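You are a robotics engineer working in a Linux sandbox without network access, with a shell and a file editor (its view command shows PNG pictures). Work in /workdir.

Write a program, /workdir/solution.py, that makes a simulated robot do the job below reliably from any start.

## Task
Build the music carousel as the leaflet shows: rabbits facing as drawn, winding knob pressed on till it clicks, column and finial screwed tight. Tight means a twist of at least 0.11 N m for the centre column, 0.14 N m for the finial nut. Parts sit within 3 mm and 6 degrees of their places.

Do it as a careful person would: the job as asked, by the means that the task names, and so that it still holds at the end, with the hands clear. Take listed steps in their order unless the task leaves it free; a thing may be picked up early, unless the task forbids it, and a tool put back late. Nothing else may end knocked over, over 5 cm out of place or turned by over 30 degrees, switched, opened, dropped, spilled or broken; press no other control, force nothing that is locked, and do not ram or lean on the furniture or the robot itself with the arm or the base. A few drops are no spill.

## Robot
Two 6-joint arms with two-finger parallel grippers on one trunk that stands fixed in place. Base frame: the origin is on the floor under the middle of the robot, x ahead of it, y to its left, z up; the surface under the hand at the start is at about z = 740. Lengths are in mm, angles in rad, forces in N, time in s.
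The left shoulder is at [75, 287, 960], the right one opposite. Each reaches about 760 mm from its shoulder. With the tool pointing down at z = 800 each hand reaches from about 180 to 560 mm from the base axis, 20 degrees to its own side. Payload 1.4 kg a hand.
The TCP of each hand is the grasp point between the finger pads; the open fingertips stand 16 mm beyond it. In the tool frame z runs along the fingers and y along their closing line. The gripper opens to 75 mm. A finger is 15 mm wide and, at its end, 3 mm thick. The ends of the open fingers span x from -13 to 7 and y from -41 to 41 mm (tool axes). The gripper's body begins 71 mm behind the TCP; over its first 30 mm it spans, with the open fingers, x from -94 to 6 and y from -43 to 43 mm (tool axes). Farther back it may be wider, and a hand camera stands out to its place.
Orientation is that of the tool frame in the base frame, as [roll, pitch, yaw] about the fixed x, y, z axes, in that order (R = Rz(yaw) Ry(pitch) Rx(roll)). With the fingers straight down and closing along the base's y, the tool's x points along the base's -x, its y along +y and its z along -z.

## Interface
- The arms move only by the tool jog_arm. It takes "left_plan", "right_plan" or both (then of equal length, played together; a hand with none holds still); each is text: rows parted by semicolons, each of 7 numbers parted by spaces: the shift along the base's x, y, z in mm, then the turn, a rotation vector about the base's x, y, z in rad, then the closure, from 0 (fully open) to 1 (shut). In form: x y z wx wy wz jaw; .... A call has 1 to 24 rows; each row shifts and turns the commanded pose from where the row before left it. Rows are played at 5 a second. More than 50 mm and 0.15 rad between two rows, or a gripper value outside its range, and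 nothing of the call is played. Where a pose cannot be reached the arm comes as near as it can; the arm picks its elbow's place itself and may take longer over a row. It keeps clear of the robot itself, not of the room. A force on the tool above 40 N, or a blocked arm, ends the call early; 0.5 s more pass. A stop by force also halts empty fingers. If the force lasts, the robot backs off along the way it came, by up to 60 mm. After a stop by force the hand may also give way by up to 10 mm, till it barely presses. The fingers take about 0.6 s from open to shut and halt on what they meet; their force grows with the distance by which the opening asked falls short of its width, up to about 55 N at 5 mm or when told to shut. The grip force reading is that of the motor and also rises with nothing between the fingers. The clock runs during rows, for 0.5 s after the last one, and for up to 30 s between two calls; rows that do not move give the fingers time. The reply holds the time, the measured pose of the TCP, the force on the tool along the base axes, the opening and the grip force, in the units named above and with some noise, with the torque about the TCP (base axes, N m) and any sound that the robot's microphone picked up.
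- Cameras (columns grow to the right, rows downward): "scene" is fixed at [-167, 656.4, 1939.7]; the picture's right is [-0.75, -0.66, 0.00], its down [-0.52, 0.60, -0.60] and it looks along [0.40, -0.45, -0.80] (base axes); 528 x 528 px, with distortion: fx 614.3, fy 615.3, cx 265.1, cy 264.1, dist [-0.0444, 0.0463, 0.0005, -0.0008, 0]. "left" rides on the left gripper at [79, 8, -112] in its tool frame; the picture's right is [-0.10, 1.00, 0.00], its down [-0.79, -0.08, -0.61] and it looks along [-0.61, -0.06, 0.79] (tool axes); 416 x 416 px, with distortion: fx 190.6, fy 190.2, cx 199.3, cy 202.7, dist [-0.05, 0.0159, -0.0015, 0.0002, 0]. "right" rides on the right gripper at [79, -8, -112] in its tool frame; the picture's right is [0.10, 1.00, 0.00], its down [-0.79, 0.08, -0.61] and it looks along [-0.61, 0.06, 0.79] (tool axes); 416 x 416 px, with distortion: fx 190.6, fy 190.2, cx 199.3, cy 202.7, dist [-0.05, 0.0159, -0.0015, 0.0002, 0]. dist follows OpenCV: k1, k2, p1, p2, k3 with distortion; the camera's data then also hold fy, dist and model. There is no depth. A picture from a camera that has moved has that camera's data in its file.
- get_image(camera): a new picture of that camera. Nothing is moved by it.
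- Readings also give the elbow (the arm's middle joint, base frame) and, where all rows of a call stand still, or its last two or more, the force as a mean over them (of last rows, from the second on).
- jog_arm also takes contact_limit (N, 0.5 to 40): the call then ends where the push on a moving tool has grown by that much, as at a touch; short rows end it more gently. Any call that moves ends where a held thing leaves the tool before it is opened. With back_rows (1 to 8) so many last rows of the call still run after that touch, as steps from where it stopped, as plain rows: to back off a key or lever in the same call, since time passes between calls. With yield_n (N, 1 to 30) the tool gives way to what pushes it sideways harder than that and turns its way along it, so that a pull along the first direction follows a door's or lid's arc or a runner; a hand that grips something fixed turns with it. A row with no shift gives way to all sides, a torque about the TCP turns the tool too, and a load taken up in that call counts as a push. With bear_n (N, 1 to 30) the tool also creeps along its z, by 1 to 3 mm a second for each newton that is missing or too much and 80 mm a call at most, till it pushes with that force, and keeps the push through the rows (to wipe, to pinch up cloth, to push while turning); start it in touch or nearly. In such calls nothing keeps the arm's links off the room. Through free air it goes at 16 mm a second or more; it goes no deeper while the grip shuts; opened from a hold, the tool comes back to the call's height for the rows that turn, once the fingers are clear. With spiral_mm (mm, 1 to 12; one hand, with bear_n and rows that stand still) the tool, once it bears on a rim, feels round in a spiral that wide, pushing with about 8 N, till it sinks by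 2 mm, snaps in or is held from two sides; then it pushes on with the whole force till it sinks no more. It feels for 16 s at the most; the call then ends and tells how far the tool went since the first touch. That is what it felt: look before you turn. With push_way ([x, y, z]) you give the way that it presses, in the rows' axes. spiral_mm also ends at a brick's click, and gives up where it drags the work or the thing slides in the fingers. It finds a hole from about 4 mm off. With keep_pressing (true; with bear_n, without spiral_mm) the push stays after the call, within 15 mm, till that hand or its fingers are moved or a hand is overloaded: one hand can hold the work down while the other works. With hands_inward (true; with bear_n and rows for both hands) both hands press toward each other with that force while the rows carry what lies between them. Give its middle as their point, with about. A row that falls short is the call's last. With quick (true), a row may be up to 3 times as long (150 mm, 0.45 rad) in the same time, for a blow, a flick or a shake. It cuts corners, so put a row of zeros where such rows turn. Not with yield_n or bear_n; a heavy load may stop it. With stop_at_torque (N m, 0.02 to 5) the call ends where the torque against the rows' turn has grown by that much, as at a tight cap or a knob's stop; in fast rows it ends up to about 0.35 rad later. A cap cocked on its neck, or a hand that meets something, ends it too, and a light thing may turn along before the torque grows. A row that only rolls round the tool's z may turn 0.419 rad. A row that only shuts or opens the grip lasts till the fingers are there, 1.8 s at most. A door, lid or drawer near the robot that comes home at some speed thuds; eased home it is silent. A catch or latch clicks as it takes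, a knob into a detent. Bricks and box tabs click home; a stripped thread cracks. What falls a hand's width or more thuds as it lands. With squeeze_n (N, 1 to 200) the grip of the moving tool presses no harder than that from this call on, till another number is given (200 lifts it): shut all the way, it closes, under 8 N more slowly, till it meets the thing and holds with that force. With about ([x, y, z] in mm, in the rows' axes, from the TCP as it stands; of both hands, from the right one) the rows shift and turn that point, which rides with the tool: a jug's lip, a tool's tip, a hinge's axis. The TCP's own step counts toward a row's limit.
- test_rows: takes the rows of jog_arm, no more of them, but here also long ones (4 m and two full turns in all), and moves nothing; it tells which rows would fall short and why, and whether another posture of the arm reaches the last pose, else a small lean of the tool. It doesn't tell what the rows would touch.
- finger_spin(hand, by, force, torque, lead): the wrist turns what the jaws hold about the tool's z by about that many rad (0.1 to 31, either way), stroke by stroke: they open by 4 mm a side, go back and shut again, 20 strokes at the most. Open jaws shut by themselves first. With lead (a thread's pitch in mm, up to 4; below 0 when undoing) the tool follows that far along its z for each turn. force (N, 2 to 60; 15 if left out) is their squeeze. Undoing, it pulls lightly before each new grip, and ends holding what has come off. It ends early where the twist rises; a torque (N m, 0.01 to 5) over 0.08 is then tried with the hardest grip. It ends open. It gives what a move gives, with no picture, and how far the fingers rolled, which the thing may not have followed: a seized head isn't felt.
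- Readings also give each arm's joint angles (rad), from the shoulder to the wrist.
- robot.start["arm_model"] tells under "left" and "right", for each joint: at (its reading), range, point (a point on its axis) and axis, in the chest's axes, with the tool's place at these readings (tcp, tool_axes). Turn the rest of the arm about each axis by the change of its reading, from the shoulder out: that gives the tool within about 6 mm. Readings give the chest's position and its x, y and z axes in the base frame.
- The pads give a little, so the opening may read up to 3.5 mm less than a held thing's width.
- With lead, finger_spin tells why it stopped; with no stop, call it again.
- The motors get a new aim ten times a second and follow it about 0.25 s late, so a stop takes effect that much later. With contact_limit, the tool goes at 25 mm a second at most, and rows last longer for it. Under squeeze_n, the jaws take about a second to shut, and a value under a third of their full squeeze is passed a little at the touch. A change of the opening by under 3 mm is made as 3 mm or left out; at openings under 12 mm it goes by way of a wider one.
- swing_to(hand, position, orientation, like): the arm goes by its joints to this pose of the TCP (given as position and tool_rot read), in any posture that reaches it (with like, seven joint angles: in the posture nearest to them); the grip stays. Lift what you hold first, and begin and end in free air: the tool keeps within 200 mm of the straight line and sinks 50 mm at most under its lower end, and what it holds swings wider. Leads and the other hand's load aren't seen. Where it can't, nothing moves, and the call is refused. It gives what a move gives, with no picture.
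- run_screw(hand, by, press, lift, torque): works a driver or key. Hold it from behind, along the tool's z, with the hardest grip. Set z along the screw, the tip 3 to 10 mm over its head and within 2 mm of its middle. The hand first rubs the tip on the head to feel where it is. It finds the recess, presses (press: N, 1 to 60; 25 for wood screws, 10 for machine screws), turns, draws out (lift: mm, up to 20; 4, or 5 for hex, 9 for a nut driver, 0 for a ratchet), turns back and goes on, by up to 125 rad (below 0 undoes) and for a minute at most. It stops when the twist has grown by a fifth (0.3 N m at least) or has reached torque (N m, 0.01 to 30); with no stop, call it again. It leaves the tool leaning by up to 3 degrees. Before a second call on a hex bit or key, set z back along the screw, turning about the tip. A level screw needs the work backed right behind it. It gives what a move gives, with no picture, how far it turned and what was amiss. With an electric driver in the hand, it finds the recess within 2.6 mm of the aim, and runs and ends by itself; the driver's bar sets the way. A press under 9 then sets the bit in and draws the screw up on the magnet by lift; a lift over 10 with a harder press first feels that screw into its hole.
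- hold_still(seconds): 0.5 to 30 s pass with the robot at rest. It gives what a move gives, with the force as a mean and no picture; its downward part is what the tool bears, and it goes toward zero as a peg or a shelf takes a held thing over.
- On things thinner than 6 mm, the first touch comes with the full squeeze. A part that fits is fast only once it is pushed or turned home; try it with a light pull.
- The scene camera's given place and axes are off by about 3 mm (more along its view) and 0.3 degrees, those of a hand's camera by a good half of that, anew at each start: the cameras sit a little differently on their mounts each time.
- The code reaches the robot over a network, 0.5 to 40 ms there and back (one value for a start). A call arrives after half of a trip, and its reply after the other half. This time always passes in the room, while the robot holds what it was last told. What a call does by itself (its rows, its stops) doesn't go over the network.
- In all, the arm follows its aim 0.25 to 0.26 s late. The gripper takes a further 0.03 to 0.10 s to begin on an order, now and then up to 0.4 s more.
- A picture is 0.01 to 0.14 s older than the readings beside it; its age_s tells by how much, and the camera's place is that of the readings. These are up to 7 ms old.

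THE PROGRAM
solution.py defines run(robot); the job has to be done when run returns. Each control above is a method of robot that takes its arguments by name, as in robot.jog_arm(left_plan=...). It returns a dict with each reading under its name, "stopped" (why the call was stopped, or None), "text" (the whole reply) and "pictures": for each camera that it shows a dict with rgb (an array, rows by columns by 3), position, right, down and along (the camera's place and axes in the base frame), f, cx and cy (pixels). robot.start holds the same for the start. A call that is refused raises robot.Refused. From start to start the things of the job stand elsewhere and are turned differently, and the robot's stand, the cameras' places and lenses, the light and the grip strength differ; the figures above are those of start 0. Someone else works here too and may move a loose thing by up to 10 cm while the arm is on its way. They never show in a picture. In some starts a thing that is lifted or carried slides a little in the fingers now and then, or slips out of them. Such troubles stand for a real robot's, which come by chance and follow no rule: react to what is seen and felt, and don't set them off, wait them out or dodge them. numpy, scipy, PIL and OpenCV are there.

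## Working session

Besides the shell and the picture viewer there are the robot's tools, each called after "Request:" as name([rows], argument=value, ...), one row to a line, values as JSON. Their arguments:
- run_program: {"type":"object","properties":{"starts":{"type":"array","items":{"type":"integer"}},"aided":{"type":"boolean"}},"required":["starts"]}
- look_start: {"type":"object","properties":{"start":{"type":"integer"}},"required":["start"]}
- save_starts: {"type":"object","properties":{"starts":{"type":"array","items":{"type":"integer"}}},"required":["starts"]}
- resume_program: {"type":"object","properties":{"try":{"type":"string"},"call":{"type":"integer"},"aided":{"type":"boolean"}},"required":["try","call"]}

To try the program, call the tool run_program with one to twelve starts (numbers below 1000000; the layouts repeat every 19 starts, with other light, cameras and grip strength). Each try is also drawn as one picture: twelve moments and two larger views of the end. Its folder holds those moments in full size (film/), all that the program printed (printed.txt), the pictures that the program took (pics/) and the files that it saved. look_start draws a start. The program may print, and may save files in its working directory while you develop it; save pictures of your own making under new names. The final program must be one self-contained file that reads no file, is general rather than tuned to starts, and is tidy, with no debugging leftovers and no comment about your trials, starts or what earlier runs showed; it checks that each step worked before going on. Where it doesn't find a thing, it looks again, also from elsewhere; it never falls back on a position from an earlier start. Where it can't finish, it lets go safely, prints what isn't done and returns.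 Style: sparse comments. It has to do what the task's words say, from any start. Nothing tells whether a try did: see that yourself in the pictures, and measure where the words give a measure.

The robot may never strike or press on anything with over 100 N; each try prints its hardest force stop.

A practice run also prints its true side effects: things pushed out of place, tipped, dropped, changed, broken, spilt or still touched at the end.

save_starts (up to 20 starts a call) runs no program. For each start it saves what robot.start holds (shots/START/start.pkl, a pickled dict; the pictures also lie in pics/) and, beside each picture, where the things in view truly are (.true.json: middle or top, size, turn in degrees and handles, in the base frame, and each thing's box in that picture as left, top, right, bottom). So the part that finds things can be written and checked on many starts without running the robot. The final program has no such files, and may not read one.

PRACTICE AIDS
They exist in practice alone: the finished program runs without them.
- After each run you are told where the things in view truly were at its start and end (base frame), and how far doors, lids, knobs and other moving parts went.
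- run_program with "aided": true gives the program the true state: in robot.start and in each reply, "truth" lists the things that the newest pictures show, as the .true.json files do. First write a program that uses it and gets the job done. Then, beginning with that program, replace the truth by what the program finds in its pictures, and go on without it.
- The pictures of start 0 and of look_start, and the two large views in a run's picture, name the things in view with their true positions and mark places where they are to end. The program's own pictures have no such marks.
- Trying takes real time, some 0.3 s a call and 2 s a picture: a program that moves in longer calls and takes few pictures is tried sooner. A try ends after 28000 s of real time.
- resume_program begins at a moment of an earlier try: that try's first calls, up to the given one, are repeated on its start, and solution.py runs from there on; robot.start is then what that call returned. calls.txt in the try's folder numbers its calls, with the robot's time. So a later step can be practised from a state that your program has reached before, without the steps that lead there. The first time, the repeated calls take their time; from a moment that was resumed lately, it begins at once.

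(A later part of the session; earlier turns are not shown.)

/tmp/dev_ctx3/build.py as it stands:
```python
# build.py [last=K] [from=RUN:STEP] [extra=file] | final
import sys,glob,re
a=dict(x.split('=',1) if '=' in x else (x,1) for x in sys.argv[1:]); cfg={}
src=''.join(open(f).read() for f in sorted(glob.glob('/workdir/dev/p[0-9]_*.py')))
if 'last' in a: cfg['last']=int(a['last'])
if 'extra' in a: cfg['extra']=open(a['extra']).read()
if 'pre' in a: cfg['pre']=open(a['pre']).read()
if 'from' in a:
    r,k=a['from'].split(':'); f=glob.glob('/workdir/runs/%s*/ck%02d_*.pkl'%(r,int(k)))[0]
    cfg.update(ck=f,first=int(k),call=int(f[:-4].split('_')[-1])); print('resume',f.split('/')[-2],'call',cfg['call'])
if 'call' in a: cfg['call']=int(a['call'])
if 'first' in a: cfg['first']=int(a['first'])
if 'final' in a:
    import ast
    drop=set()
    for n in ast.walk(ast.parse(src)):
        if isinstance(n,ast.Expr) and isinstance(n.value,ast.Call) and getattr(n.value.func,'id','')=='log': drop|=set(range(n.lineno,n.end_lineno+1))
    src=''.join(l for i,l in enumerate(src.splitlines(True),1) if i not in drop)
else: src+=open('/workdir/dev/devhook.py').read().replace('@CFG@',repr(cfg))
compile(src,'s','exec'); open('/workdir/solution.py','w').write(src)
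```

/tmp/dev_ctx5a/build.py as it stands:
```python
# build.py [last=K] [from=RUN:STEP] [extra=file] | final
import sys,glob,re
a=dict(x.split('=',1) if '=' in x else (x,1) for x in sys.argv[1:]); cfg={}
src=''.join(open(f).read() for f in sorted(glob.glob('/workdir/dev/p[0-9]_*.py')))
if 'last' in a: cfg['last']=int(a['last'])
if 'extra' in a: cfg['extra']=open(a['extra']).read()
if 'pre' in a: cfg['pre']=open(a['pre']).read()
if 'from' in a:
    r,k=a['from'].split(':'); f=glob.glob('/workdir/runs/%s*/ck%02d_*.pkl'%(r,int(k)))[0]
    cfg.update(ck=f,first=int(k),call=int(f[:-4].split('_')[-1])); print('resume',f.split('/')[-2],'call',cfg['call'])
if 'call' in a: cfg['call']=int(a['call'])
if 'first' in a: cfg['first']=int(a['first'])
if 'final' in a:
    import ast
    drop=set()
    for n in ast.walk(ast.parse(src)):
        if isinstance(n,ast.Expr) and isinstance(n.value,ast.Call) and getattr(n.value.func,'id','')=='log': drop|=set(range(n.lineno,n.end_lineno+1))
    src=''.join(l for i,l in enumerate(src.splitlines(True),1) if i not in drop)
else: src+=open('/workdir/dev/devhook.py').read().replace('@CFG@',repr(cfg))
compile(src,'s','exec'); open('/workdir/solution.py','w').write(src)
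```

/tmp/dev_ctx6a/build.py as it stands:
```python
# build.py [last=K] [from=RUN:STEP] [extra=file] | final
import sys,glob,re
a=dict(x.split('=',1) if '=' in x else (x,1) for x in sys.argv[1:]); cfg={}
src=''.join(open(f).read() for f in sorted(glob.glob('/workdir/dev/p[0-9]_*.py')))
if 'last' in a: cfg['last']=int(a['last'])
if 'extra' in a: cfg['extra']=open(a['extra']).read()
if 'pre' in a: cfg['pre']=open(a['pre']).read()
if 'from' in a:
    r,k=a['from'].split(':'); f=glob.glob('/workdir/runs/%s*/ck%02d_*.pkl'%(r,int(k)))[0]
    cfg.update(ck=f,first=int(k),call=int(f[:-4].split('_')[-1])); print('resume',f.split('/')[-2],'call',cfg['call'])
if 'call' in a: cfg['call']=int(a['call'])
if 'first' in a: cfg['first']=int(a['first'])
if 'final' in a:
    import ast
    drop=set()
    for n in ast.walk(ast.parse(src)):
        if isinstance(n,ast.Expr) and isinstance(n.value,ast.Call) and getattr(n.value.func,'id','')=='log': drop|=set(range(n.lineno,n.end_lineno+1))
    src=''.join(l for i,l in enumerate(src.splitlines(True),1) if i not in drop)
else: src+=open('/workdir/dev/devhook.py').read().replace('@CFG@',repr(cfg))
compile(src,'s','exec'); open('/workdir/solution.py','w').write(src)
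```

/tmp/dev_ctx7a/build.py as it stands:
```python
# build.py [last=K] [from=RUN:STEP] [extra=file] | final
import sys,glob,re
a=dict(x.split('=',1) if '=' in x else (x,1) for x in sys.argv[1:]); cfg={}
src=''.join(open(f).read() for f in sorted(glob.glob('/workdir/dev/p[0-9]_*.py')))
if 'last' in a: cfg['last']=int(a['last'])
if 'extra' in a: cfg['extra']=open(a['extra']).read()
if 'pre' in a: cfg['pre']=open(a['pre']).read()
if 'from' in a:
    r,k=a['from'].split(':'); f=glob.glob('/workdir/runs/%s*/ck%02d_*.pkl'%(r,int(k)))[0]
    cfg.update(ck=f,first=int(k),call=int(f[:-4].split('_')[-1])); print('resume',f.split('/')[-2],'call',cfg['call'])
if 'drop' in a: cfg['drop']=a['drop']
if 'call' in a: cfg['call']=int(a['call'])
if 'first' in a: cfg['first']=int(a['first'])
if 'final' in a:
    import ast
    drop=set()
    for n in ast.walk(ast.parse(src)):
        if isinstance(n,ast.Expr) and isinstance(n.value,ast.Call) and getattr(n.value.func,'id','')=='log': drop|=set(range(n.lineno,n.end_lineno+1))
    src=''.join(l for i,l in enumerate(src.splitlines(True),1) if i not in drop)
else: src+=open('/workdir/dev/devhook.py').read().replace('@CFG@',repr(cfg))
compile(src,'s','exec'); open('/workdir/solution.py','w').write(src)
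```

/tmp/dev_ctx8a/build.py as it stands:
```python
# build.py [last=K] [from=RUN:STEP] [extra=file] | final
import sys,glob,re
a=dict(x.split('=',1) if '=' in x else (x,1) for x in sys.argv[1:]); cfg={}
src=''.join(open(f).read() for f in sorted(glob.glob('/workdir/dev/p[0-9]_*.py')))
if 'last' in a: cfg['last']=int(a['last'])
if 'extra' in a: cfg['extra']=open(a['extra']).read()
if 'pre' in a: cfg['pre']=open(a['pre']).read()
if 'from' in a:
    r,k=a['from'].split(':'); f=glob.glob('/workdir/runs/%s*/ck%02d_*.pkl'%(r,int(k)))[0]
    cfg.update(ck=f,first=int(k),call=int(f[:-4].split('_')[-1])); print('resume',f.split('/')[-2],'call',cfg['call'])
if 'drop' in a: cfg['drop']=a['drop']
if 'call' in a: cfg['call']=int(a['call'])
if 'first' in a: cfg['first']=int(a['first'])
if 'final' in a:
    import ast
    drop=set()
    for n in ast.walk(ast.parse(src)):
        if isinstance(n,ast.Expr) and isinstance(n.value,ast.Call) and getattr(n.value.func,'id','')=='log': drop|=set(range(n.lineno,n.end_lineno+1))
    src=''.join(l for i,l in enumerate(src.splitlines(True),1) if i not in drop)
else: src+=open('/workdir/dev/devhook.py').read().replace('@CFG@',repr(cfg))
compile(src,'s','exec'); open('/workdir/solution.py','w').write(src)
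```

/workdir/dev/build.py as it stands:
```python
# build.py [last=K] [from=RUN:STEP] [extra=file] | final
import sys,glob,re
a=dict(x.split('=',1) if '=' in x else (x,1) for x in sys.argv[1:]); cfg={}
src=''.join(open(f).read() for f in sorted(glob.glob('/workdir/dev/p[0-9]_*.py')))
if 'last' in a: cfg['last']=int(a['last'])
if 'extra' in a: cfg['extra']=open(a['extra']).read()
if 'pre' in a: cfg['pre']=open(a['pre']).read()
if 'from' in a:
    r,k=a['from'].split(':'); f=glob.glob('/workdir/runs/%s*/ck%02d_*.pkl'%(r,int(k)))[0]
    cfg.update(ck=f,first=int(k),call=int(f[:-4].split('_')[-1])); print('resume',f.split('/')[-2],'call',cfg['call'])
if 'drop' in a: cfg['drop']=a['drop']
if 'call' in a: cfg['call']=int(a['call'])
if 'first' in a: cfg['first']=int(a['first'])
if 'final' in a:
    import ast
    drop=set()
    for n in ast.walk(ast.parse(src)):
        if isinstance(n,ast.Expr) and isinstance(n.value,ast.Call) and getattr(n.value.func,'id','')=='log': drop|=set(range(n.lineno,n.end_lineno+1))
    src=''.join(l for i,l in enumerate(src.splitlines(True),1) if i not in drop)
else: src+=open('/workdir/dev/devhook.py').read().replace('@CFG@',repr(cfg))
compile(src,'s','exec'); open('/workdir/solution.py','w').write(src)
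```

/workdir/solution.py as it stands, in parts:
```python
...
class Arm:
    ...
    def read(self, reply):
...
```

```bash
cd /workdir && cat dev/p6_find.py dev/devhook.py dev/p9_run.py
```

```text
# ---------------------------------------------------------------- finding things

CELL = 4.0
GRID = np.stack(np.meshgrid(np.arange(100, 860, CELL), np.arange(-1050, 1050, CELL), indexing="ij"), -1)


def tints(rgb):
    """Log red and log blue against green, and log brightness."""
    c = np.log(np.asarray(rgb, np.float32) + 6)
    return np.stack([c[..., 0] - c[..., 1], c[..., 2] - c[..., 1], c.mean(-1)], -1)


def materials(t):
    """How much each pixel looks like the table, a tray, the deck and the case."""
    kinds = ((PINE, (0.07, 0.1, 0.5)), (BLUE, (0.1, 0.13, 0.7)), (GREEN, (0.15, 0.2, 0.6)),
             (np.multiply(WALNUT, 0.8), (0.13, 0.2, 0.5)))
    return [np.exp(-0.5 * (((t - tints(c)) / width) ** 2).sum(-1) ** 2 / 4).astype(np.float32) for c, width in kinds]


def table_map(view, camera, height):
    """The materials that a picture shows over the grid, at a height above the table."""
    P = apply(inv(camera), np.dstack([GRID, np.full(GRID.shape[:2], TABLE + height)]))
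    uv = view.project(P)
    shown = view.inside(uv, 1) & (P[..., 2] > 0.6 * np.hypot(P[..., 0], P[..., 1]))
    t = tints(sample(view.rgb, uv))
    wood = shown & (GRID[..., 0] > 210) & (t[..., 0] - t[..., 1] > 0.33) & (t[..., 2] > np.median(t[shown, 2]) - 0.3)
    if wood.sum() < 200:
        return np.zeros((4, *shown.shape), np.float32)
    return np.array(materials(t - np.median(t[wood], 0) + tints(PINE))) * shown


def table_ends(cameras):
    """How far to each side the table is seen to reach. Beyond that there may be a wall."""
    shown = np.max([table_map(view, camera, 0).sum(0) for view, camera in cameras], 0)
    near = (GRID[:, 0, 0] > 220) & (GRID[:, 0, 0] < 560)
    ys = np.r_[0, GRID[0, :, 1][(shown[near] > 0.8).mean(0) > 0.3]]
    return {"left": ys.max(), "right": -ys.min()}


def locate(family, cameras):
    """The pose at which the case or a tray, with its load, best fits the pictures."""
    items = [(t.shape, at(z=TABLE) @ inv(family[0].pose()) @ t.pose()) for t in family]
    kinds = [t.kind for t in family]
    height, half = (8, 60) if kinds[0] != "case" else (45 if "deck" in kinds else 20, 34)
    maps = np.mean([table_map(view, camera, height) for view, camera in cameras], 0)
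    u = np.arange(-half, half + 1) * CELL
    X, Y = np.meshgrid(u, u, indexing="ij")
    rays = unit(np.c_[X.ravel(), Y.ravel(), np.full(X.size, -5000.0)])
    _, colour, who = trace(items, at(z=TABLE + 5000), rays)
    body = (who >= 0).reshape(X.shape).astype(np.uint8)
    near = cv2.dilate(body, np.ones((9, 9))) > 0
    drawn = np.array(materials(tints(colour).reshape(*X.shape, 3))) * near
    stencils = (2 * drawn - drawn.sum(0)).astype(np.float32)
    best = (-np.inf, None)
    for yaw in np.arange(-140, -39, 3.0):
        turn = cv2.getRotationMatrix2D((half, half), yaw, 1)
        fit = sum(cv2.matchTemplate(m, cv2.warpAffine(s, turn, X.shape), cv2.TM_CCORR) for m, s in zip(maps, stencils))
        i, j = np.unravel_index(fit.argmax(), fit.shape)
        if fit[i, j] > best[0]:
            best = fit[i, j], at(*GRID[i + half, j + half], TABLE, yaw * DEG)
    return best[1]


class Comparison:
    """A hand camera's picture held against how the known things would look without one of them."""
    WIDTH = np.array([0.14, 0.2, 0.5])

    def __init__(self, view, arm, part):
        self.view, self.camera, self.shape = view, arm.camera.pose(), part.shape
        self.eye, *self.screens = (Thing(t.kind, None, t.pose(), t.shape) for t in (arm.camera, *arm.gripper))
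        things = [thing for thing in arm.world.things if thing is not part] + self.screens
        self.uv = np.stack(np.meshgrid(*(np.arange(1, n - 1, 1.5) for n in view.size)), -1)
        self.rays = view.rays(self.uv.reshape(-1, 2))
        self.far, self.behind, who = trace([(t.shape, t.pose()) for t in things], self.camera, self.rays)
        self.hits = apply(self.camera, self.rays * self.far[:, None])
        on_table = (self.hits[:, 0] > 205) & ((self.hits[:, 0] < 660) | (who >= 0))
        plain = np.array([t.kind not in ("canopy", "finger", "palm") for t in things] + [True])[who]
        self.valid = (self.far < 500) & on_table & plain
        rgb = sample(view.rgb, self.uv).reshape(-1, 3)
        self.tints, self.glare = tints(rgb), rgb[:, :2].min(1) > 240
        if self.valid.any():
            self.tints -= np.median((self.tints - tints(self.behind))[self.valid], 0)
        self.unlike = self.distance(slice(None), self.behind)

    def distance(self, pixels, colour):
        return np.linalg.norm((self.tints[pixels] - tints(colour)) / self.WIDTH, axis=1)

    def evidence(self, T):
        """From -1 to 1 for each pixel that the part would cover at T: whether it looks like the part."""
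        middle, radius = self.shape.ball
        o = apply(inv(self.camera) @ T, middle)
        i = np.nonzero(o @ o - (self.rays @ o) ** 2 < radius ** 2)[0]
        far, colour, who = trace([(self.shape, T)], self.camera, self.rays[i])
        shown = (who == 0) & (far < self.far[i]) & ~self.glare[i]
        i, colour = i[shown], colour[shown]
        like = np.minimum(self.distance(i, colour), self.distance(i, 0.75 * colour + 0.25 * self.behind[i]))
        return np.clip(np.minimum(self.unlike[i], 3) - like, -1, self.valid[i])

    def presence(self, T):
        evidence = self.evidence(T)
        return evidence.mean() if len(evidence) > 8 else 0.0

    def mask(self):
        """The pixels that have one of the part's colours and that nothing known explains."""
        colours = {tuple(c[6:]) for c in self.shape.cones} | {tuple(c) for _, c in self.shape.hulls}
        like = np.min([self.distance(slice(None), share * 0.85 * np.array(c) + (1 - share) * self.behind)
                       for c in colours for share in (1, 0.75)], 0)
        behind = self.behind.reshape(*self.uv.shape[:2], 3)
        unlike = np.min([self.distance(slice(None), np.roll(behind, (i, j), (0, 1)).reshape(-1, 3))
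                         for i in (-1, 0, 1) for j in (-1, 0, 1)], 0)
        mask = self.valid & (like < 2) & (unlike > like + 0.5)
        return cv2.morphologyEx(mask.reshape(behind.shape[:2]).astype(np.uint8), cv2.MORPH_OPEN, np.ones((2, 2)))

    def patches(self):
        """For each patch of the mask: the ray to it, the height behind it and its area."""
        count, labels = cv2.connectedComponents(cv2.dilate(self.mask(), np.ones((3, 3))))
        for k in range(1, count):
            i = np.nonzero(labels.ravel() == k)[0]
            area = ((1.5 * self.far[i] / self.view.f[0]) ** 2 * self.rays[i, 2] ** 3).sum()
            yield self.camera[:3, :3] @ unit(self.rays[i].mean(0)), np.percentile(self.hits[i, 2], 40), area

    def resting(self, ray, floor, heading, tip):
        """The poses, with the part tipped by an angle, in which it best explains a patch."""
        eye, (middle, radius) = self.camera[:3, 3], self.shape.ball
        guesses = []
        for yaw in np.arange(0, 360, 15) * DEG:
            R = rot([0, 0, heading + yaw]) @ rot([tip, 0, 0])
            centre = eye + ray * (floor - ((self.shape.outline - middle) @ R[2]).min() - eye[2]) / ray[2]
            T = pose(R, centre - R @ middle)
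            guesses.append((self.evidence(T).sum() * (1 if tip else 1 + 0.05 * np.cos(yaw)), T))
        ways = np.diag([radius, radius, 0, 0, 0, 1])[[0, 1, 5]]
        return [polished([self], T, middle, ways, (0.3, 0.15, 0.15, 0.07, 0.04))
                for _, T in sorted(guesses, key=lambda g: -g[0])[:3 if abs(tip) > 1 else 2]]

    def guesses(self, places, topples):
        """Where the picture may show the part, the likeliest first: near one of the places, or on a patch."""
        ways = np.diag([15, 15, 0, 1, 1, 0])[[0, 1, 3, 4]]
        found = [polished([self], T, np.zeros(3), ways, (0.15, 0.1, 0.05, 0.03)) for T in places]
        for ray, floor, _ in sorted(self.patches(), key=lambda patch: -patch[2])[:3]:
            for tip in (0, 0.4, np.pi / 2, -np.pi / 2) if topples else (0,):
                found += self.resting(ray, floor, yaw_of(places[0]), tip)
        return sorted((T for T in found if merit([self], T) > 8 and self.presence(T) > 0.25),
                      key=lambda T: -merit([self], T))


def merit(comparisons, T):
    return sum(comparison.evidence(T).sum() for comparison in comparisons)


def polished(comparisons, T, pivot, ways, steps):
    """T, nudged about a pivot along the ways for as long as that fits the pictures better."""
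    for step in steps:
        centre = at(*apply(T, pivot))
        tries = [centre @ nudged(at(), sign * step * way) @ inv(centre) @ T for way in ways for sign in (-1, 1)]
        T = max([T] + tries, key=lambda U: merit(comparisons, U))
    return T


def alike(A, B, middle, within):
    """Whether two poses put a part in about the same place, pointing the same way."""
    return norm(apply(A, middle) - apply(B, middle)) < within and norm(gap(A, B)[3:]) < within / 20


def identify(world, part, comparisons, guesses):
    """Of the guesses, the pose that fits several pictures best, or None if the pictures don't bear it out."""
    (middle, radius), tried, results = part.shape.ball, [], []
    for T in sorted(guesses, key=lambda T: -merit(comparisons, T)):
        if any(alike(T, U, middle, 10) for U in tried) or sum(lies(U) == lies(T) for U in tried) > 2 + 2 * lies(T):
            continue
        tried.append(T)
        T = polished(comparisons, T, middle, np.diag([radius, radius, radius, 1, 1, 1]), (0.15, 0.1, 0.1, 0.05, 0.05))
        for width in (1, 0.5):
            world.put(part, None, T, width * spread(2.5, 2.5, 4, 5), apply(T, middle))
            fits = []
            for c in comparisons:
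                world.observe(c.view, c.eye, [part], c.screens)
                fits.append((part.shown, part.seen))
            T = part.pose()
        scores = [min(seen, 0.7) + c.presence(T) for c, (shown, seen) in zip(comparisons, fits) if shown > 8]
        worth = merit(comparisons, T) + sum(3 * shown * (seen - 0.4) for shown, seen in fits)
        log("  guess", apply(T, middle).round(), round(lean(T) / DEG), round(yaw_of(T) / DEG), merit(comparisons, T), worth, np.array(scores))
        if len(scores) > 1 and sorted(scores)[-2] > 0.6 and np.mean(scores) > 0.7:
            results.append((worth * (1 if lies(T) else 1.1), T))
    return max(results, key=lambda result: result[0], default=(0, None))[1]


class Imprint:
    """How a held part looks from the hand's camera, which stays the same unless the part slides."""
    SLIDES = np.r_[0, np.arange(-5, 14.1, 0.5)]

    def __init__(self, view, camera, things, part):
        corners = np.clip(view.project(apply(inv(camera) @ part.pose(), part.shape.outline)), 8, view.size - 8)
        uv = np.stack(np.meshgrid(*map(np.arange, np.floor(corners.min(0)), corners.max(0) + 1)), -1)
        rays = view.rays(uv.reshape(-1, 2))
        far, _, who = trace([(t.shape, t.pose()) for t in things], camera, rays)
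        inner = cv2.erode((who == things.index(part)).reshape(uv.shape[:2]).astype(np.uint8), np.ones((3, 3)))
        self.points = (rays * far[:, None])[inner.ravel() > 0]
        self.marks = self.texture(view, self.points)

    @staticmethod
    def texture(view, points):
        t = tints(view.rgb)
        t -= cv2.GaussianBlur(t, (1, 0), 0, sigmaY=2.5)
        return np.tanh(sample(t, view.project(points)) / (0.07, 0.125, 0.225))

    def slide(self, view, way):
        """How far the part has slid along a way, in the camera's axes, since the last picture."""
        found = self.texture(view, self.points + self.SLIDES[:, None, None] * way)
        sizes = np.sqrt((found ** 2).sum((1, 2)) * (self.marks ** 2).sum()) + 1e-6
        misfit = 1.03 - (found * self.marks).sum((1, 2)) / sizes
        slide = self.SLIDES[misfit.argmin()]
        if abs(slide) < 1.5 or misfit[0] < 1.4 * misfit.min():
            return 0.0
        self.points = self.points + slide * way
        return slide


# ================= dev only
import pickle, time, sys, os, traceback
np.set_printoptions(precision=2, suppress=True, linewidth=220)
CFG = @CFG@
class Rec:
    def __init__(s, r):
        s.r, s.start, s.n, s.f, s.t0, s.t = r, r.start, CFG.get('call', 0), open('calls.pkl', 'wb'), time.time(), 0
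        s.Refused = r.Refused
        pickle.dump((0, 'start', {}, r.start, None), s.f)
    def __getattr__(s, name):
        if name.startswith('__'): raise AttributeError(name)
        def call(**kw):
            if name == 'jog_arm' and CFG.get('drop') and JOB:
                for a in JOB[0].arms:
                    key, p = a.hand + '_plan', a.held
                    if key in kw and p and p.kind != 'case' and DROP.get(id(p), 0) is not None and (CFG['drop'] == 'all' or p.kind.split()[-1] in CFG['drop']):
                        rows = kw[key].split(';'); k = DROP.setdefault(id(p), int(RNG.integers(4, 13)))
                        DROP[id(p)] -= len(rows)
                        if k < len(rows):
                            DROP[id(p)] = None; log('DROPPING', p.kind, 'row', k, 'of', len(rows), p.pose()[:3, 3])
                            rows[k:] = [r.rsplit(' ', 1)[0] + ' %.3f' % (1 - (a.width + 12) / 75) for r in rows[k:]]
                            rest, rows = rows[k + 4:], rows[:k + 4]
                            call(**dict(kw, **{key: ';'.join(rows)}))
                            if len(rows) - k < 4: call(**{key: ';'.join(['0 0 0 0 0 0 %.3f' % (1 - (a.width + 12) / 75)] * 3)})
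                            rep = call(**{key: ';'.join(['0 0 %d 0 0 0 %.3f' % (8, 1 - (a.width + 12) / 75)] * 5 + ['0 0 0 0 0 0 1'] * 5)})
                            return dict(rep, stopped='the held thing left the tool')
            s.n += 1
            rep = getattr(s.r, name)(**kw)
            s.t = rep.get('time_s', s.t)
            slim = dict(rep)
            if slim.get('pictures'):
                slim['pictures'] = {k: dict(p, rgb=cv2.imencode('.png', np.asarray(p['rgb'], np.uint8))[1]) for k, p in rep['pictures'].items()}
            cmd = {a.hand: (a.command, a.lead) for a in JOB[0].arms} if JOB else None
            pickle.dump((s.n, name, kw, slim, cmd), s.f); s.f.flush()
            odd = [l for l in rep['text'].split('\n') if l and not l.startswith(('left_', 'right_', 'chest', 'time_s')) and 'joints allow' not in l and 'head pan' not in l]
            if name != 'get_image' and (rep.get('stopped') or odd): log('>>', name, rep.get('stopped'), odd)
            return rep
        return call
DROP, RNG = {}, np.random.default_rng()
JOB, REC, LOGF = [], [], open('log.txt', 'w')
def log(*a):
    print('[%d %.0fs]' % (REC[0].n, REC[0].t), *[round(float(x), 2) if isinstance(x, (float, np.floating)) else x for x in a], flush=True, file=LOGF)
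def state():
    j = JOB[0]
    return dict(things=[(t.kind, t.pose(), t.seen, t.shown) for t in j.world.things],
                arms={a.hand: dict(q=a.q, errors=a.errors, play=a.play, cam=a.camera.pose(), tool=a.pose(), mount=a.camera.local, opening=a.opening, held=j.world.things.index(a.held) if a.held else None) for a in j.arms})
_observe = World.observe
OBS = []
def _obs(self, view, camera, wanted, screens=()):
    before = camera.pose(); t0 = time.time()
    r = _observe(self, view, camera, wanted, screens)
    if JOB:
        if not OBS: OBS.append(open('obs.pkl', 'wb'))
        pickle.dump((REC[0].n, getattr(camera.parent, 'hand', 'scene'), before, camera.pose(), state(), time.time() - t0), OBS[0]); OBS[0].flush()
    return r
World.observe = _obs
_recheck = World.recheck
def _rech(self, view, camera, *a):
    r = _recheck(self, view, camera, *a)
    pickle.dump((REC[0].n, getattr(camera.parent, 'hand', 'scene'), camera.pose(), camera.pose(), state(), 0), OBS[0]); OBS[0].flush()
    return r
World.recheck = _rech
class Pk(pickle.Pickler):
    def persistent_id(s, o):
        if isinstance(o, Rec): return 'rec'
        if isinstance(o, type) and o.__name__ in ('Job', 'Arm', 'World', 'Thing', 'Shape', 'View', 'Imprint'): return o.__name__
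        for k, v in SHAPES.items():
            if o is v: return 'shape:' + k
class Un(pickle.Unpickler):
    def persistent_load(s, p): return REC[0] if p == 'rec' else SHAPES[p[6:]] if p.startswith('shape:') else globals()[p]
def checkpoint(k):
    with open('ck%02d_%d.pkl' % (k, REC[0].n), 'wb') as f: Pk(f).dump(JOB[0])
def run(robot):
    REC.append(Rec(robot))
    try:
        if 'ck' in CFG:
            job = Un(open(CFG['ck'], 'rb')).load(); JOB.append(job)
            for a in job.arms: a.width = getattr(a, 'width', 0)
            job.origins = getattr(job, 'origins', {})
        else:
            job = Job(REC[0]); JOB.append(job); job.survey()
        if CFG.get('pre'): exec(CFG['pre'], dict(globals(), job=job))
        for k, (step, *args) in enumerate(job.steps()):
            if k < CFG.get('first', 0): continue
            if k > CFG.get('last', 99): break
            checkpoint(k); log('==== step', k, step.__name__, getattr(args[0], 'kind', '') if args else '', 'real %.0f' % (time.time() - REC[0].t0))
            try: job.attempt(step, *args)
            except Trouble as t:
                if not (CFG.get('drop') and args[0].kind in ('tree', 'knob', 'rabbit', 'pole')): raise
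                log('GIVEN UP', t); print('given up', t); checkpoint(50 + k)
                for a in job.arms: job.back_off(a)
        checkpoint(k + (k <= CFG.get('last', 99)))
        if k == 19: job.overview()
        if CFG.get('extra'): exec(CFG['extra'], dict(globals(), job=job)); checkpoint(99)
    except Exception:
        print(traceback.format_exc().splitlines()[-1][:90]); log(traceback.format_exc())
        if JOB:
            checkpoint(98)
            for c in ('scene', 'left', 'right'): REC[0].get_image(camera=c)
    log('end real %.0f' % (time.time() - REC[0].t0))


def run(robot):
    job = Job(robot)
    steps = list(job.steps())
    try:
        job.survey()
        while steps:
            job.attempt(*steps[0])
            steps.pop(0)
        job.overview()
        print("The carousel is built.")
    except (Trouble, robot.Refused) as trouble:
        print(f"Stopped, as {trouble}. Not done: {', '.join(part.kind for _, part, *_ in steps)}.")
        job.withdraw()
```

```bash
cd /workdir && python dev/build.py drop=all && python -c "import ast;ast.parse(open('solution.py').read())" && grep -n "^CFG" solution.py
```

```text
1882:CFG = {'drop': 'all'}
```

Request:
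run_program(starts=[57,65,60,63], aided=true)

```text
start 57: the program ran to its end; ended at 3591 s after 1869 calls; force stops 0; side effects: none; picture: runs/030_start57/film.png
truly, at the start (base frame, mm): music box case middle [549.0, 12.0, 785.0], turned -64.0 degrees; clockwork movement middle [373.0, 220.0, 773.0], turned -82.0 degrees; small gear middle [368.0, 295.0, 752.0], turned -82.0 degrees; large gear middle [361.0, 380.0, 752.0], turned -82.0 degrees; carousel deck middle [514.0, 406.0, 756.0], turned -82.0 degrees; carousel turntable middle [595.0, -226.0, 754.0], turned -91.0 degrees; little tree middle [496.0, 242.0, 769.0], turned -82.0 degrees; little tree middle [565.0, 251.0, 769.0], turned -82.0 degrees; wooden rabbit middle [476.0, -194.0, 768.0], turned -91.0 degrees; brass pole middle [411.0, -193.0, 779.0], turned -91.0 degrees; wooden rabbit middle [475.0, -259.0, 768.0], turned -91.0 degrees; brass pole middle [410.0, -248.0, 779.0], turned -91.0 degrees; wooden rabbit middle [474.0, -324.0, 768.0], turned -91.0 degrees; brass pole middle [409.0, -303.0, 779.0], turned -91.0 degrees; wooden rabbit middle [473.0, -389.0, 768.0], turned -91.0 degrees; brass pole middle [409.0, -358.0, 779.0], turned -91.0 degrees
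truly, at the end (base frame, mm): music box case middle [355.0, -6.0, 785.0], turned -61.0 degrees; carousel deck middle [355.0, -6.0, 789.0], turned -62.0 degrees; carousel turntable middle [364.0, -24.0, 809.0], turned -152.0 degrees; little tree middle [336.0, 68.0, 813.0], turned -157.0 degrees; little tree middle [379.0, 66.0, 813.0], turned 12.0 degrees; wooden rabbit middle [505.0, -197.0, 754.0], turned -96.0 degrees; brass pole middle [466.0, -71.0, 744.0], turned -58.0 degrees; wooden rabbit middle [454.0, -258.0, 755.0], turned -90.0 degrees; brass pole middle [378.0, 23.0, 840.0], turned -51.0 degrees; wooden rabbit middle [472.0, -348.0, 764.0], turned 89.0 degrees; brass pole middle [317.0, -10.0, 840.0], turned 156.0 degrees; wooden rabbit middle [458.0, -381.0, 755.0], turned -169.0 degrees; brass pole middle [350.0, -71.0, 840.0], turned 147.0 degrees; striped canopy middle [364.0, -24.0, 887.0], turned 125.0 degrees; winding knob middle [303.0, 32.0, 801.0], turned 133.0 degrees; centre column middle [364.0, -24.0, 867.0], turned -23.0 degrees
given up there is no way to carry the rabbit
given up there is no way to carry the rabbit
given up there is no way to carry the rabbit
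given up there is no way to carry the rabbit
given up there is no way to carry the pole

start 65: the program ran to its end; ended at 264 s after 117 calls; force stops 0; side effects: none; picture: runs/030_start65/film.png
truly, at the start (base frame, mm): music box case middle [448.0, -322.0, 785.0], turned -74.0 degrees; clockwork movement middle [343.0, -99.0, 773.0], turned -89.0 degrees; small gear middle [346.0, -24.0, 752.0], turned -89.0 degrees; large gear middle [349.0, 61.0, 752.0], turned -89.0 degrees; carousel deck middle [504.0, 70.0, 756.0], turned -89.0 degrees; carousel turntable middle [533.0, -555.0, 754.0], turned -88.0 degrees; little tree middle [467.0, -91.0, 769.0], turned -89.0 degrees; little tree middle [537.0, -90.0, 769.0], turned -89.0 degrees; wooden rabbit middle [412.0, -528.0, 768.0], turned -88.0 degrees; brass pole middle [347.0, -530.0, 779.0], turned -88.0 degrees; wooden rabbit middle [414.0, -593.0, 768.0], turned -88.0 degrees; brass pole middle [349.0, -585.0, 779.0], turned -88.0 degrees; wooden rabbit middle [416.0, -658.0, 768.0], turned -88.0 degrees; brass pole middle [350.0, -640.0, 779.0], turned -88.0 degrees; wooden rabbit middle [417.0, -723.0, 768.0], turned -88.0 degrees; brass pole middle [352.0, -695.0, 779.0], turned -88.0 degrees
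truly, at the end (base frame, mm): music box case middle [448.0, -322.0, 785.0], turned -74.0 degrees; clockwork movement middle [379.0, -191.0, 769.0], turned -34.0 degrees; small gear middle [346.0, -24.0, 752.0], turned -89.0 degrees; large gear middle [349.0, 61.0, 752.0], turned -89.0 degrees; carousel deck middle [504.0, 70.0, 756.0], turned -89.0 degrees; carousel turntable middle [533.0, -555.0, 754.0], turned -88.0 degrees; little tree middle [467.0, -91.0, 769.0], turned -89.0 degrees; little tree middle [537.0, -90.0, 769.0], turned -89.0 degrees; wooden rabbit middle [412.0, -528.0, 768.0], turned -88.0 degrees; brass pole middle [347.0, -530.0, 779.0], turned -88.0 degrees; wooden rabbit middle [414.0, -593.0, 768.0], turned -88.0 degrees; brass pole middle [349.0, -585.0, 779.0], turned -88.0 degrees; wooden rabbit middle [416.0, -658.0, 768.0], turned -88.0 degrees; brass pole middle [350.0, -640.0, 779.0], turned -88.0 degrees; wooden rabbit middle [417.0, -723.0, 768.0], turned -88.0 degrees; brass pole middle [352.0, -695.0, 779.0], turned -88.0 degrees
<run_path>.Trouble: the movement isn't between the fingers

start 60: the program ran to its end; ended at 227 s after 92 calls; force stops 0; side effects: none; picture: runs/030_start60/film.png
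truly, at the start (base frame, mm): music box case middle [525.0, 40.0, 785.0], turned -94.0 degrees; clockwork movement middle [381.0, 210.0, 773.0], turned -83.0 degrees; small gear middle [377.0, 285.0, 752.0], turned -83.0 degrees; large gear middle [372.0, 370.0, 752.0], turned -83.0 degrees; carousel deck middle [525.0, 393.0, 756.0], turned -83.0 degrees; carousel turntable middle [590.0, -230.0, 754.0], turned -90.0 degrees; little tree middle [505.0, 230.0, 769.0], turned -83.0 degrees; little tree middle [574.0, 238.0, 769.0], turned -83.0 degrees; wooden rabbit middle [470.0, -200.0, 768.0], turned -90.0 degrees; brass pole middle [405.0, -200.0, 779.0], turned -90.0 degrees; wooden rabbit middle [470.0, -265.0, 768.0], turned -90.0 degrees; brass pole middle [405.0, -255.0, 779.0], turned -90.0 degrees; wooden rabbit middle [470.0, -330.0, 768.0], turned -90.0 degrees; brass pole middle [405.0, -310.0, 779.0], turned -90.0 degrees; wooden rabbit middle [470.0, -395.0, 768.0], turned -90.0 degrees; brass pole middle [405.0, -365.0, 779.0], turned -90.0 degrees
truly, at the end (base frame, mm): music box case middle [358.0, -2.0, 785.0], turned -83.0 degrees; clockwork movement middle [364.0, 136.0, 769.0], turned -83.0 degrees; small gear middle [377.0, 285.0, 752.0], turned -83.0 degrees; large gear middle [372.0, 370.0, 752.0], turned -83.0 degrees; carousel deck middle [525.0, 393.0, 756.0], turned -83.0 degrees; carousel turntable middle [590.0, -230.0, 754.0], turned -90.0 degrees; little tree middle [505.0, 230.0, 769.0], turned -83.0 degrees; little tree middle [574.0, 238.0, 769.0], turned -83.0 degrees; wooden rabbit middle [470.0, -200.0, 768.0], turned -90.0 degrees; brass pole middle [405.0, -200.0, 779.0], turned -90.0 degrees; wooden rabbit middle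 [470.0, -265.0, 768.0], turned -90.0 degrees; brass pole middle [405.0, -255.0, 779.0], turned -90.0 degrees; wooden rabbit middle [470.0, -330.0, 768.0], turned -90.0 degrees; brass pole middle [405.0, -310.0, 779.0], turned -90.0 degrees; wooden rabbit middle [470.0, -395.0, 768.0], turned -90.0 degrees; brass pole middle [405.0, -365.0, 779.0], turned -90.0 degrees
<run_path>.Trouble: the movement isn't where it was

start 63: the program ran to its end; ended at 3187 s after 1598 calls; force stops 0; side effects: none; picture: runs/030_start63/film.png
truly, at the start (base frame, mm): music box case middle [560.0, 25.0, 785.0], turned -78.0 degrees; clockwork movement middle [392.0, 207.0, 773.0], turned -90.0 degrees; small gear middle [397.0, 282.0, 752.0], turned -90.0 degrees; large gear middle [403.0, 367.0, 752.0], turned -90.0 degrees; carousel deck middle [558.0, 371.0, 756.0], turned -90.0 degrees; carousel turntable middle [590.0, -230.0, 754.0], turned -90.0 degrees; little tree middle [517.0, 211.0, 769.0], turned -90.0 degrees; little tree middle [587.0, 211.0, 769.0], turned -90.0 degrees; wooden rabbit middle [470.0, -200.0, 768.0], turned -90.0 degrees; brass pole middle [405.0, -200.0, 779.0], turned -90.0 degrees; wooden rabbit middle [470.0, -265.0, 768.0], turned -90.0 degrees; brass pole middle [405.0, -255.0, 779.0], turned -90.0 degrees; wooden rabbit middle [470.0, -330.0, 768.0], turned -90.0 degrees; brass pole middle [405.0, -310.0, 779.0], turned -90.0 degrees; wooden rabbit middle [470.0, -395.0, 768.0], turned -90.0 degrees; brass pole middle [405.0, -365.0, 779.0], turned -90.0 degrees
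truly, at the end (base frame, mm): music box case middle [355.0, 2.0, 785.0], turned -73.0 degrees; carousel deck middle [354.0, 3.0, 789.0], turned -73.0 degrees; carousel turntable middle [361.0, -17.0, 809.0], turned -74.0 degrees; little tree middle [350.0, 79.0, 813.0], turned 60.0 degrees; little tree middle [392.0, 68.0, 813.0], turned -45.0 degrees; wooden rabbit middle [326.0, -26.0, 829.0], turned -74.0 degrees; wooden rabbit middle [489.0, -240.0, 750.0], turned 56.0 degrees; brass pole middle [385.0, 26.0, 840.0], turned -77.0 degrees; wooden rabbit middle [446.0, -339.0, 754.0], turned -55.0 degrees; brass pole middle [318.0, 7.0, 840.0], turned -34.0 degrees; wooden rabbit middle [351.0, 18.0, 829.0], turned -164.0 degrees; striped canopy middle [361.0, -16.0, 887.0], turned 104.0 degrees; winding knob middle [311.0, 49.0, 801.0], turned 179.0 degrees; centre column middle [361.0, -17.0, 867.0], turned -9.0 degrees; finial nut middle [361.0, -17.0, 918.0], turned 40.0 degrees; right carousel tray middle [515.0, -315.0, 748.0], turned -90.0 degrees
given up the rabbit isn't between the fingers
given up there is no way to carry the rabbit
```

```bash
cd /workdir && cat dev/L && grep -v -e settle -e "^\[.*\] align" runs/030_start60/log.txt | cut -c1-200 | tail -70
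```

```text
#!/bin/bash
# L RUN [grep args]: log without settle lines
d=$(ls -d /workdir/runs/$1* | head -1); shift
grep -v settle $d/log.txt | grep "${@:-.}" | cut -c1-200
[61 135s]   guess [372. 175. 783.] 39 59 837.84 398.8 [0.59 0.55 0.33]
[61 135s]   guess [373. 184. 787.] 0 109 490.06 16.26 [0.38 0.37 0.17]
[61 135s]   guess [373. 184. 787.] 0 -70 493.44 21.74 [0.38 0.36 0.18]
[61 135s] sighted movement (array([378.26, 162.8 , 759.88]), np.float64(123.61468390537487))
[61 135s] way movement 8.43 left [-15.   -0.4   1.    1.3   1.1  -0.    0. ] [16.3 -0.3  0.6  1.9  0.6 -0.3 -1. ]
[63 148s] seen movement 0.02 86.75 0.25
[63 148s]   stays movement 2.16 22.57 87.49 [ 3.37  1.14 -0.13 -1.07  0.03 27.68]
[63 148s] TROUBLE the movement isn't where it was
[66 155s] check case 261.18 211.75
[66 155s] check base tray 785.59 777.59
[66 155s] check top tray 968.61 880.51
[68 161s] guesses [(array([377., 164., 760.]), 123), (array([380., 214., 762.]), 90), (array([380., 214., 762.]), 90)]
[74 174s]   guess [374. 179. 762.] 123 53 1767.94 1577.93 [1.01 1.2  0.8 ]
[74 174s]   guess [370. 173. 760.] 115 113 1333.95 1100.19 [1.13 0.83 0.59]
[74 174s]   guess [370. 174. 760.] 115 -65 1336.91 1099.86 [1.12 0.84 0.58]
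[74 174s]   guess [378. 173. 765.] 118 25 1492.1 1263.64 [0.72 0.99 1.  ]
[74 174s]   guess [379. 173. 765.] 117 -155 1489.97 1253.48 [0.71 0.98 1.01]
[74 174s]   guess [367. 182. 785.] 32 65 811.75 353.54 [0.5  0.48 0.38]
[74 174s]   guess [365. 183. 779.] 19 115 592.83 166.44 [0.49 0.55 0.16]
[74 174s] sighted movement (array([373.9 , 179.43, 762.12]), np.float64(123.28809583279912))
[74 174s] way movement 4.9 left [-15.   -0.4   0.9   1.4   1.1  -0.    0.1] [15.8 -0.3  0.7  1.8  0.7 -0.3 -1. ]
[76 187s] seen movement 0.14 100.67 0.13
[76 187s]   stays movement 14.15 26.63 72.09 [  6.08 -12.54  -0.06  -0.68   0.24  28.  ]
[76 187s] TROUBLE the movement isn't where it was
[79 194s] check case 261.19 210.13
[79 194s] check base tray 783.09 774.35
[79 194s] check top tray 969.58 883.24
[81 200s] guesses [(array([372., 178., 764.]), 119), (array([366., 256., 762.]), 90), (array([366., 256., 762.]), 90)]
[87 213s]   guess [375. 188. 773.] 124 47 1772.05 1554.17 [0.87 0.98 0.94]
[87 213s]   guess [375. 172. 761.] 115 104 1373.95 1222.8 [1.36 0.96 0.64]
[87 213s]   guess [375. 172. 761.] 113 -76 1367.04 1209.18 [1.35 0.95 0.67]
[87 213s]   guess [370. 192. 762.] 113 37 1449.09 1158.67 [0.73 0.97 0.81]
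[87 213s]   guess [370. 192. 762.] 113 -143 1449.36 1158.64 [0.73 0.97 0.81]
[87 213s]   guess [369. 187. 780.] 45 74 799.25 427.58 [0.67 0.69 0.29]
[87 213s]   guess [393. 202. 773.] 30 -86 630.49 207.01 [0.53 0.55 0.28]
[87 213s]   guess [372. 192. 773.] 26 -27 600.05 165.69 [0.57 0.49 0.14]
[87 213s] sighted movement (array([374.59, 188.04, 773.15]), np.float64(124.38201531315062))
[87 213s] way movement 4.52 left [-15.   -0.4   0.9   1.4   1.1  -0.    0.1] [16.5 -0.2  0.8  1.6  0.9 -0.3 -1.5]
[89 226s] seen movement 0.01 95.15 0.1
[89 226s]   stays movement 1.02 21.74 70.83 [  6.89 -18.33   0.01  -0.41   0.19  29.66]
[89 226s] TROUBLE the movement isn't where it was
[89 226s] Traceback (most recent call last):
  File "solution.py", line 1965, in run
    try: job.attempt(step, *args)
         ~~~~~~~~~~~^^^^^^^^^^^^^
  File "solution.py", line 1821, in attempt
    return step(part, *place)
  File "solution.py", line 1594, in mount
    self.stand_up(part)
    ~~~~~~~~~~~~~^^^^^^
  File "solution.py", line 1703, in stand_up
    self.put_by(part, self.plan(part, stands, 30))
                      ~~~~~~~~~^^^^^^^^^^^^^^^^^^
  File "solution.py", line 1720, in plan
    self.put_by(part, best)
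    ~~~~~~~~~~~^^^^^^^^^^^^
  File "solution.py", line 1727, in put_by
    self.carry(part, way, 12)
    ~~~~~~~~~~^^^^^^^^^^^^^^^
  File "solution.py", line 1496, in carry
    self.take(part, way)
    ~~~~~~~~~^^^^^^^^^^^
  File "solution.py", line 1424, in take
    self.confirm(arm, part)
    ~~~~~~~~~~~~^^^^^^^^^^^
  File "solution.py", line 1412, in confirm
    raise Trouble(f"the {part.kind} isn't where it was")
<run_path>.Trouble: the movement isn't where it was

[92 226s] end real 307
```

```bash
cd /workdir && grep -v -e settle  runs/030_start65/log.txt | cut -c1-200 | tail -80
```

```text
[57 125s] check base tray 679.34 652.64
[57 125s] check top tray 1043.09 954.09
[60 132s] guesses [(array([345., -67., 760.]), 116), (array([364., -79., 762.]), 90), (array([364., -79., 762.]), 90)]
[66 144s]   guess [334. -69. 768.] 120 132 2051.85 1836.94 [1.12 1.07 0.93]
[66 144s]   guess [351. -75. 762.] 108 130 1784.98 1475.42 [0.97 0.99 0.84]
[66 144s]   guess [351. -75. 762.] 108 -50 1784.96 1474.7 [0.97 0.99 0.84]
[66 144s]   guess [350. -62. 762.] 110 133 1756.42 1480.37 [1.02 1.   0.94]
[66 144s]   guess [350. -62. 762.] 110 -47 1755.89 1475.45 [1.01 0.99 0.92]
[66 144s]   guess [329. -38. 781.] 33 142 1042.89 638.96 [0.56 0.81 0.68]
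[66 144s]   guess [352. -76. 778.] 38 160 1038.85 572.66 [0.7  0.67 0.5 ]
[66 144s]   guess [343. -76. 780.] 43 178 1071.98 640.91 [0.7  0.7  0.46]
[66 144s] sighted movement (array([333.76, -68.99, 768.12]), np.float64(119.70578878533014))
[66 144s] way movement 2.88 right [ 0.   0.7  0.8  1.6  0.7  0.  -0.2] [27.9  0.5  0.5  2.1  0.1 -0.3 -0.3]
[68 159s] seen movement 0.04 99.54 0.48
[68 159s]   stays movement 4.39 4.47 99.54 [0. 0. 0. 0. 0. 0.]
[71 163s] align [-1.26  1.12  0.8 ]
[73 164s] align [-0.77  0.41  0.86]
[74 166s] TROUBLE the movement isn't between the fingers
[79 176s] check case 280.64 219.35
[79 176s] check base tray 674.99 649.12
[79 176s] check top tray 1041.55 953.39
[82 184s] guesses [(array([332., -72., 768.]), 121), (array([348., -64., 762.]), 90), (array([348., -64., 762.]), 90)]
[88 195s]   guess [330. -74. 774.] 125 126 1813.48 1591.24 [0.97 1.02 0.83]
[88 195s]   guess [336. -75. 762.] 113 138 1639.37 1368.75 [1.04 0.99 0.83]
[88 195s]   guess [338. -72. 765.] 120 -44 1685.6 1468.61 [1.17 1.01 0.8 ]
[88 195s]   guess [344. -64. 762.] 107 135 1505.79 1278.99 [1.09 1.1  0.84]
[88 195s]   guess [344. -64. 762.] 107 -45 1506.2 1278.23 [1.08 1.1  0.84]
[88 195s]   guess [327. -42. 776.] 40 127 925.04 576.33 [0.7 0.8 0.7]
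[88 195s]   guess [333. -84. 783.] 33 171 963.38 494.06 [0.6  0.66 0.44]
[88 195s]   guess [346. -84. 778.] 34 161 901.74 455.6 [0.64 0.65 0.43]
[88 195s] sighted movement (array([329.8 , -74.46, 773.94]), np.float64(125.28520804605212))
[88 195s] way movement 2.84 right [ 0.   0.7  0.7  1.7  0.7  0.  -0.1] [32.5  0.5  0.5  2.2 -0.1 -0.3 -0.2]
[90 209s] seen movement 0.01 98.73 0.48
[90 209s]   stays movement 1.35 0.97 89.86 [ 0.    0.   -0.   -0.01 -0.    0.  ]
[93 214s] align [0.08 0.91 0.32]
[94 215s] TROUBLE the movement isn't between the fingers
[99 226s] check case 281.34 221.48
[99 226s] check base tray 675.22 649.37
[99 226s] check top tray 1041.48 951.62
[102 233s] guesses [(array([330., -79., 774.]), 125), (array([347., -61., 762.]), 90), (array([347., -61., 762.]), 90)]
[108 244s]   guess [331. -84. 774.] 127 117 1779.59 1522.01 [0.91 1.02 0.83]
[108 244s]   guess [342. -80. 762.] 109 140 1579.17 1281.44 [0.97 0.99 0.92]
[108 244s]   guess [342. -80. 762.] 109 -40 1579.28 1279.38 [0.97 0.99 0.92]
[108 244s]   guess [350. -69. 762.] 102 141 1413.01 1139.14 [0.98 1.01 0.89]
[108 244s]   guess [350. -69. 762.] 102 -39 1411.15 1138.13 [0.98 1.01 0.89]
[108 244s]   guess [334. -89. 778.] 40 162 958.66 509.67 [0.66 0.69 0.49]
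[108 244s]   guess [336. -74. 778.] 43 170 916.64 527.83 [0.74 0.74 0.55]
[108 244s]   guess [329. -46. 777.] 35 139 866.25 526.88 [0.71 0.77 0.65]
[108 244s] sighted movement (array([331.12, -83.54, 774.37]), np.float64(126.87064078328643))
[108 244s] way movement 3.1 right [-0.   0.7  0.7  1.7  0.7  0.   0. ] [33.8  0.5  0.5  2.3 -0.2 -0.2 -0. ]
[110 258s] seen movement 0.02 96.88 0.51
[110 258s]   stays movement 1.66 2.17 97.63 [-0.    0.    0.    0.15 -0.08  0.  ]
[113 262s] align [-1.06  0.34 -0.  ]
[114 264s] TROUBLE the movement isn't between the fingers
[114 264s] Traceback (most recent call last):
  File "solution.py", line 1965, in run
    try: job.attempt(step, *args)
         ~~~~~~~~~~~^^^^^^^^^^^^^
  File "solution.py", line 1821, in attempt
    return step(part, *place)
  File "solution.py", line 1594, in mount
    self.stand_up(part)
    ~~~~~~~~~~~~~^^^^^^
  File "solution.py", line 1703, in stand_up
    self.put_by(part, self.plan(part, stands, 30))
                      ~~~~~~~~~^^^^^^^^^^^^^^^^^^
  File "solution.py", line 1720, in plan
    self.put_by(part, best)
    ~~~~~~~~~~~^^^^^^^^^^^^
  File "solution.py", line 1727, in put_by
    self.carry(part, way, 12)
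    ~~~~~~~~~~^^^^^^^^^^^^^^^
  File "solution.py", line 1496, in carry
    self.take(part, way)
    ~~~~~~~~~^^^^^^^^^^^
  File "solution.py", line 1431, in take
    raise Trouble(f"the {part.kind} isn't between the fingers")
<run_path>.Trouble: the movement isn't between the fingers

[117 264s] end real 341
```

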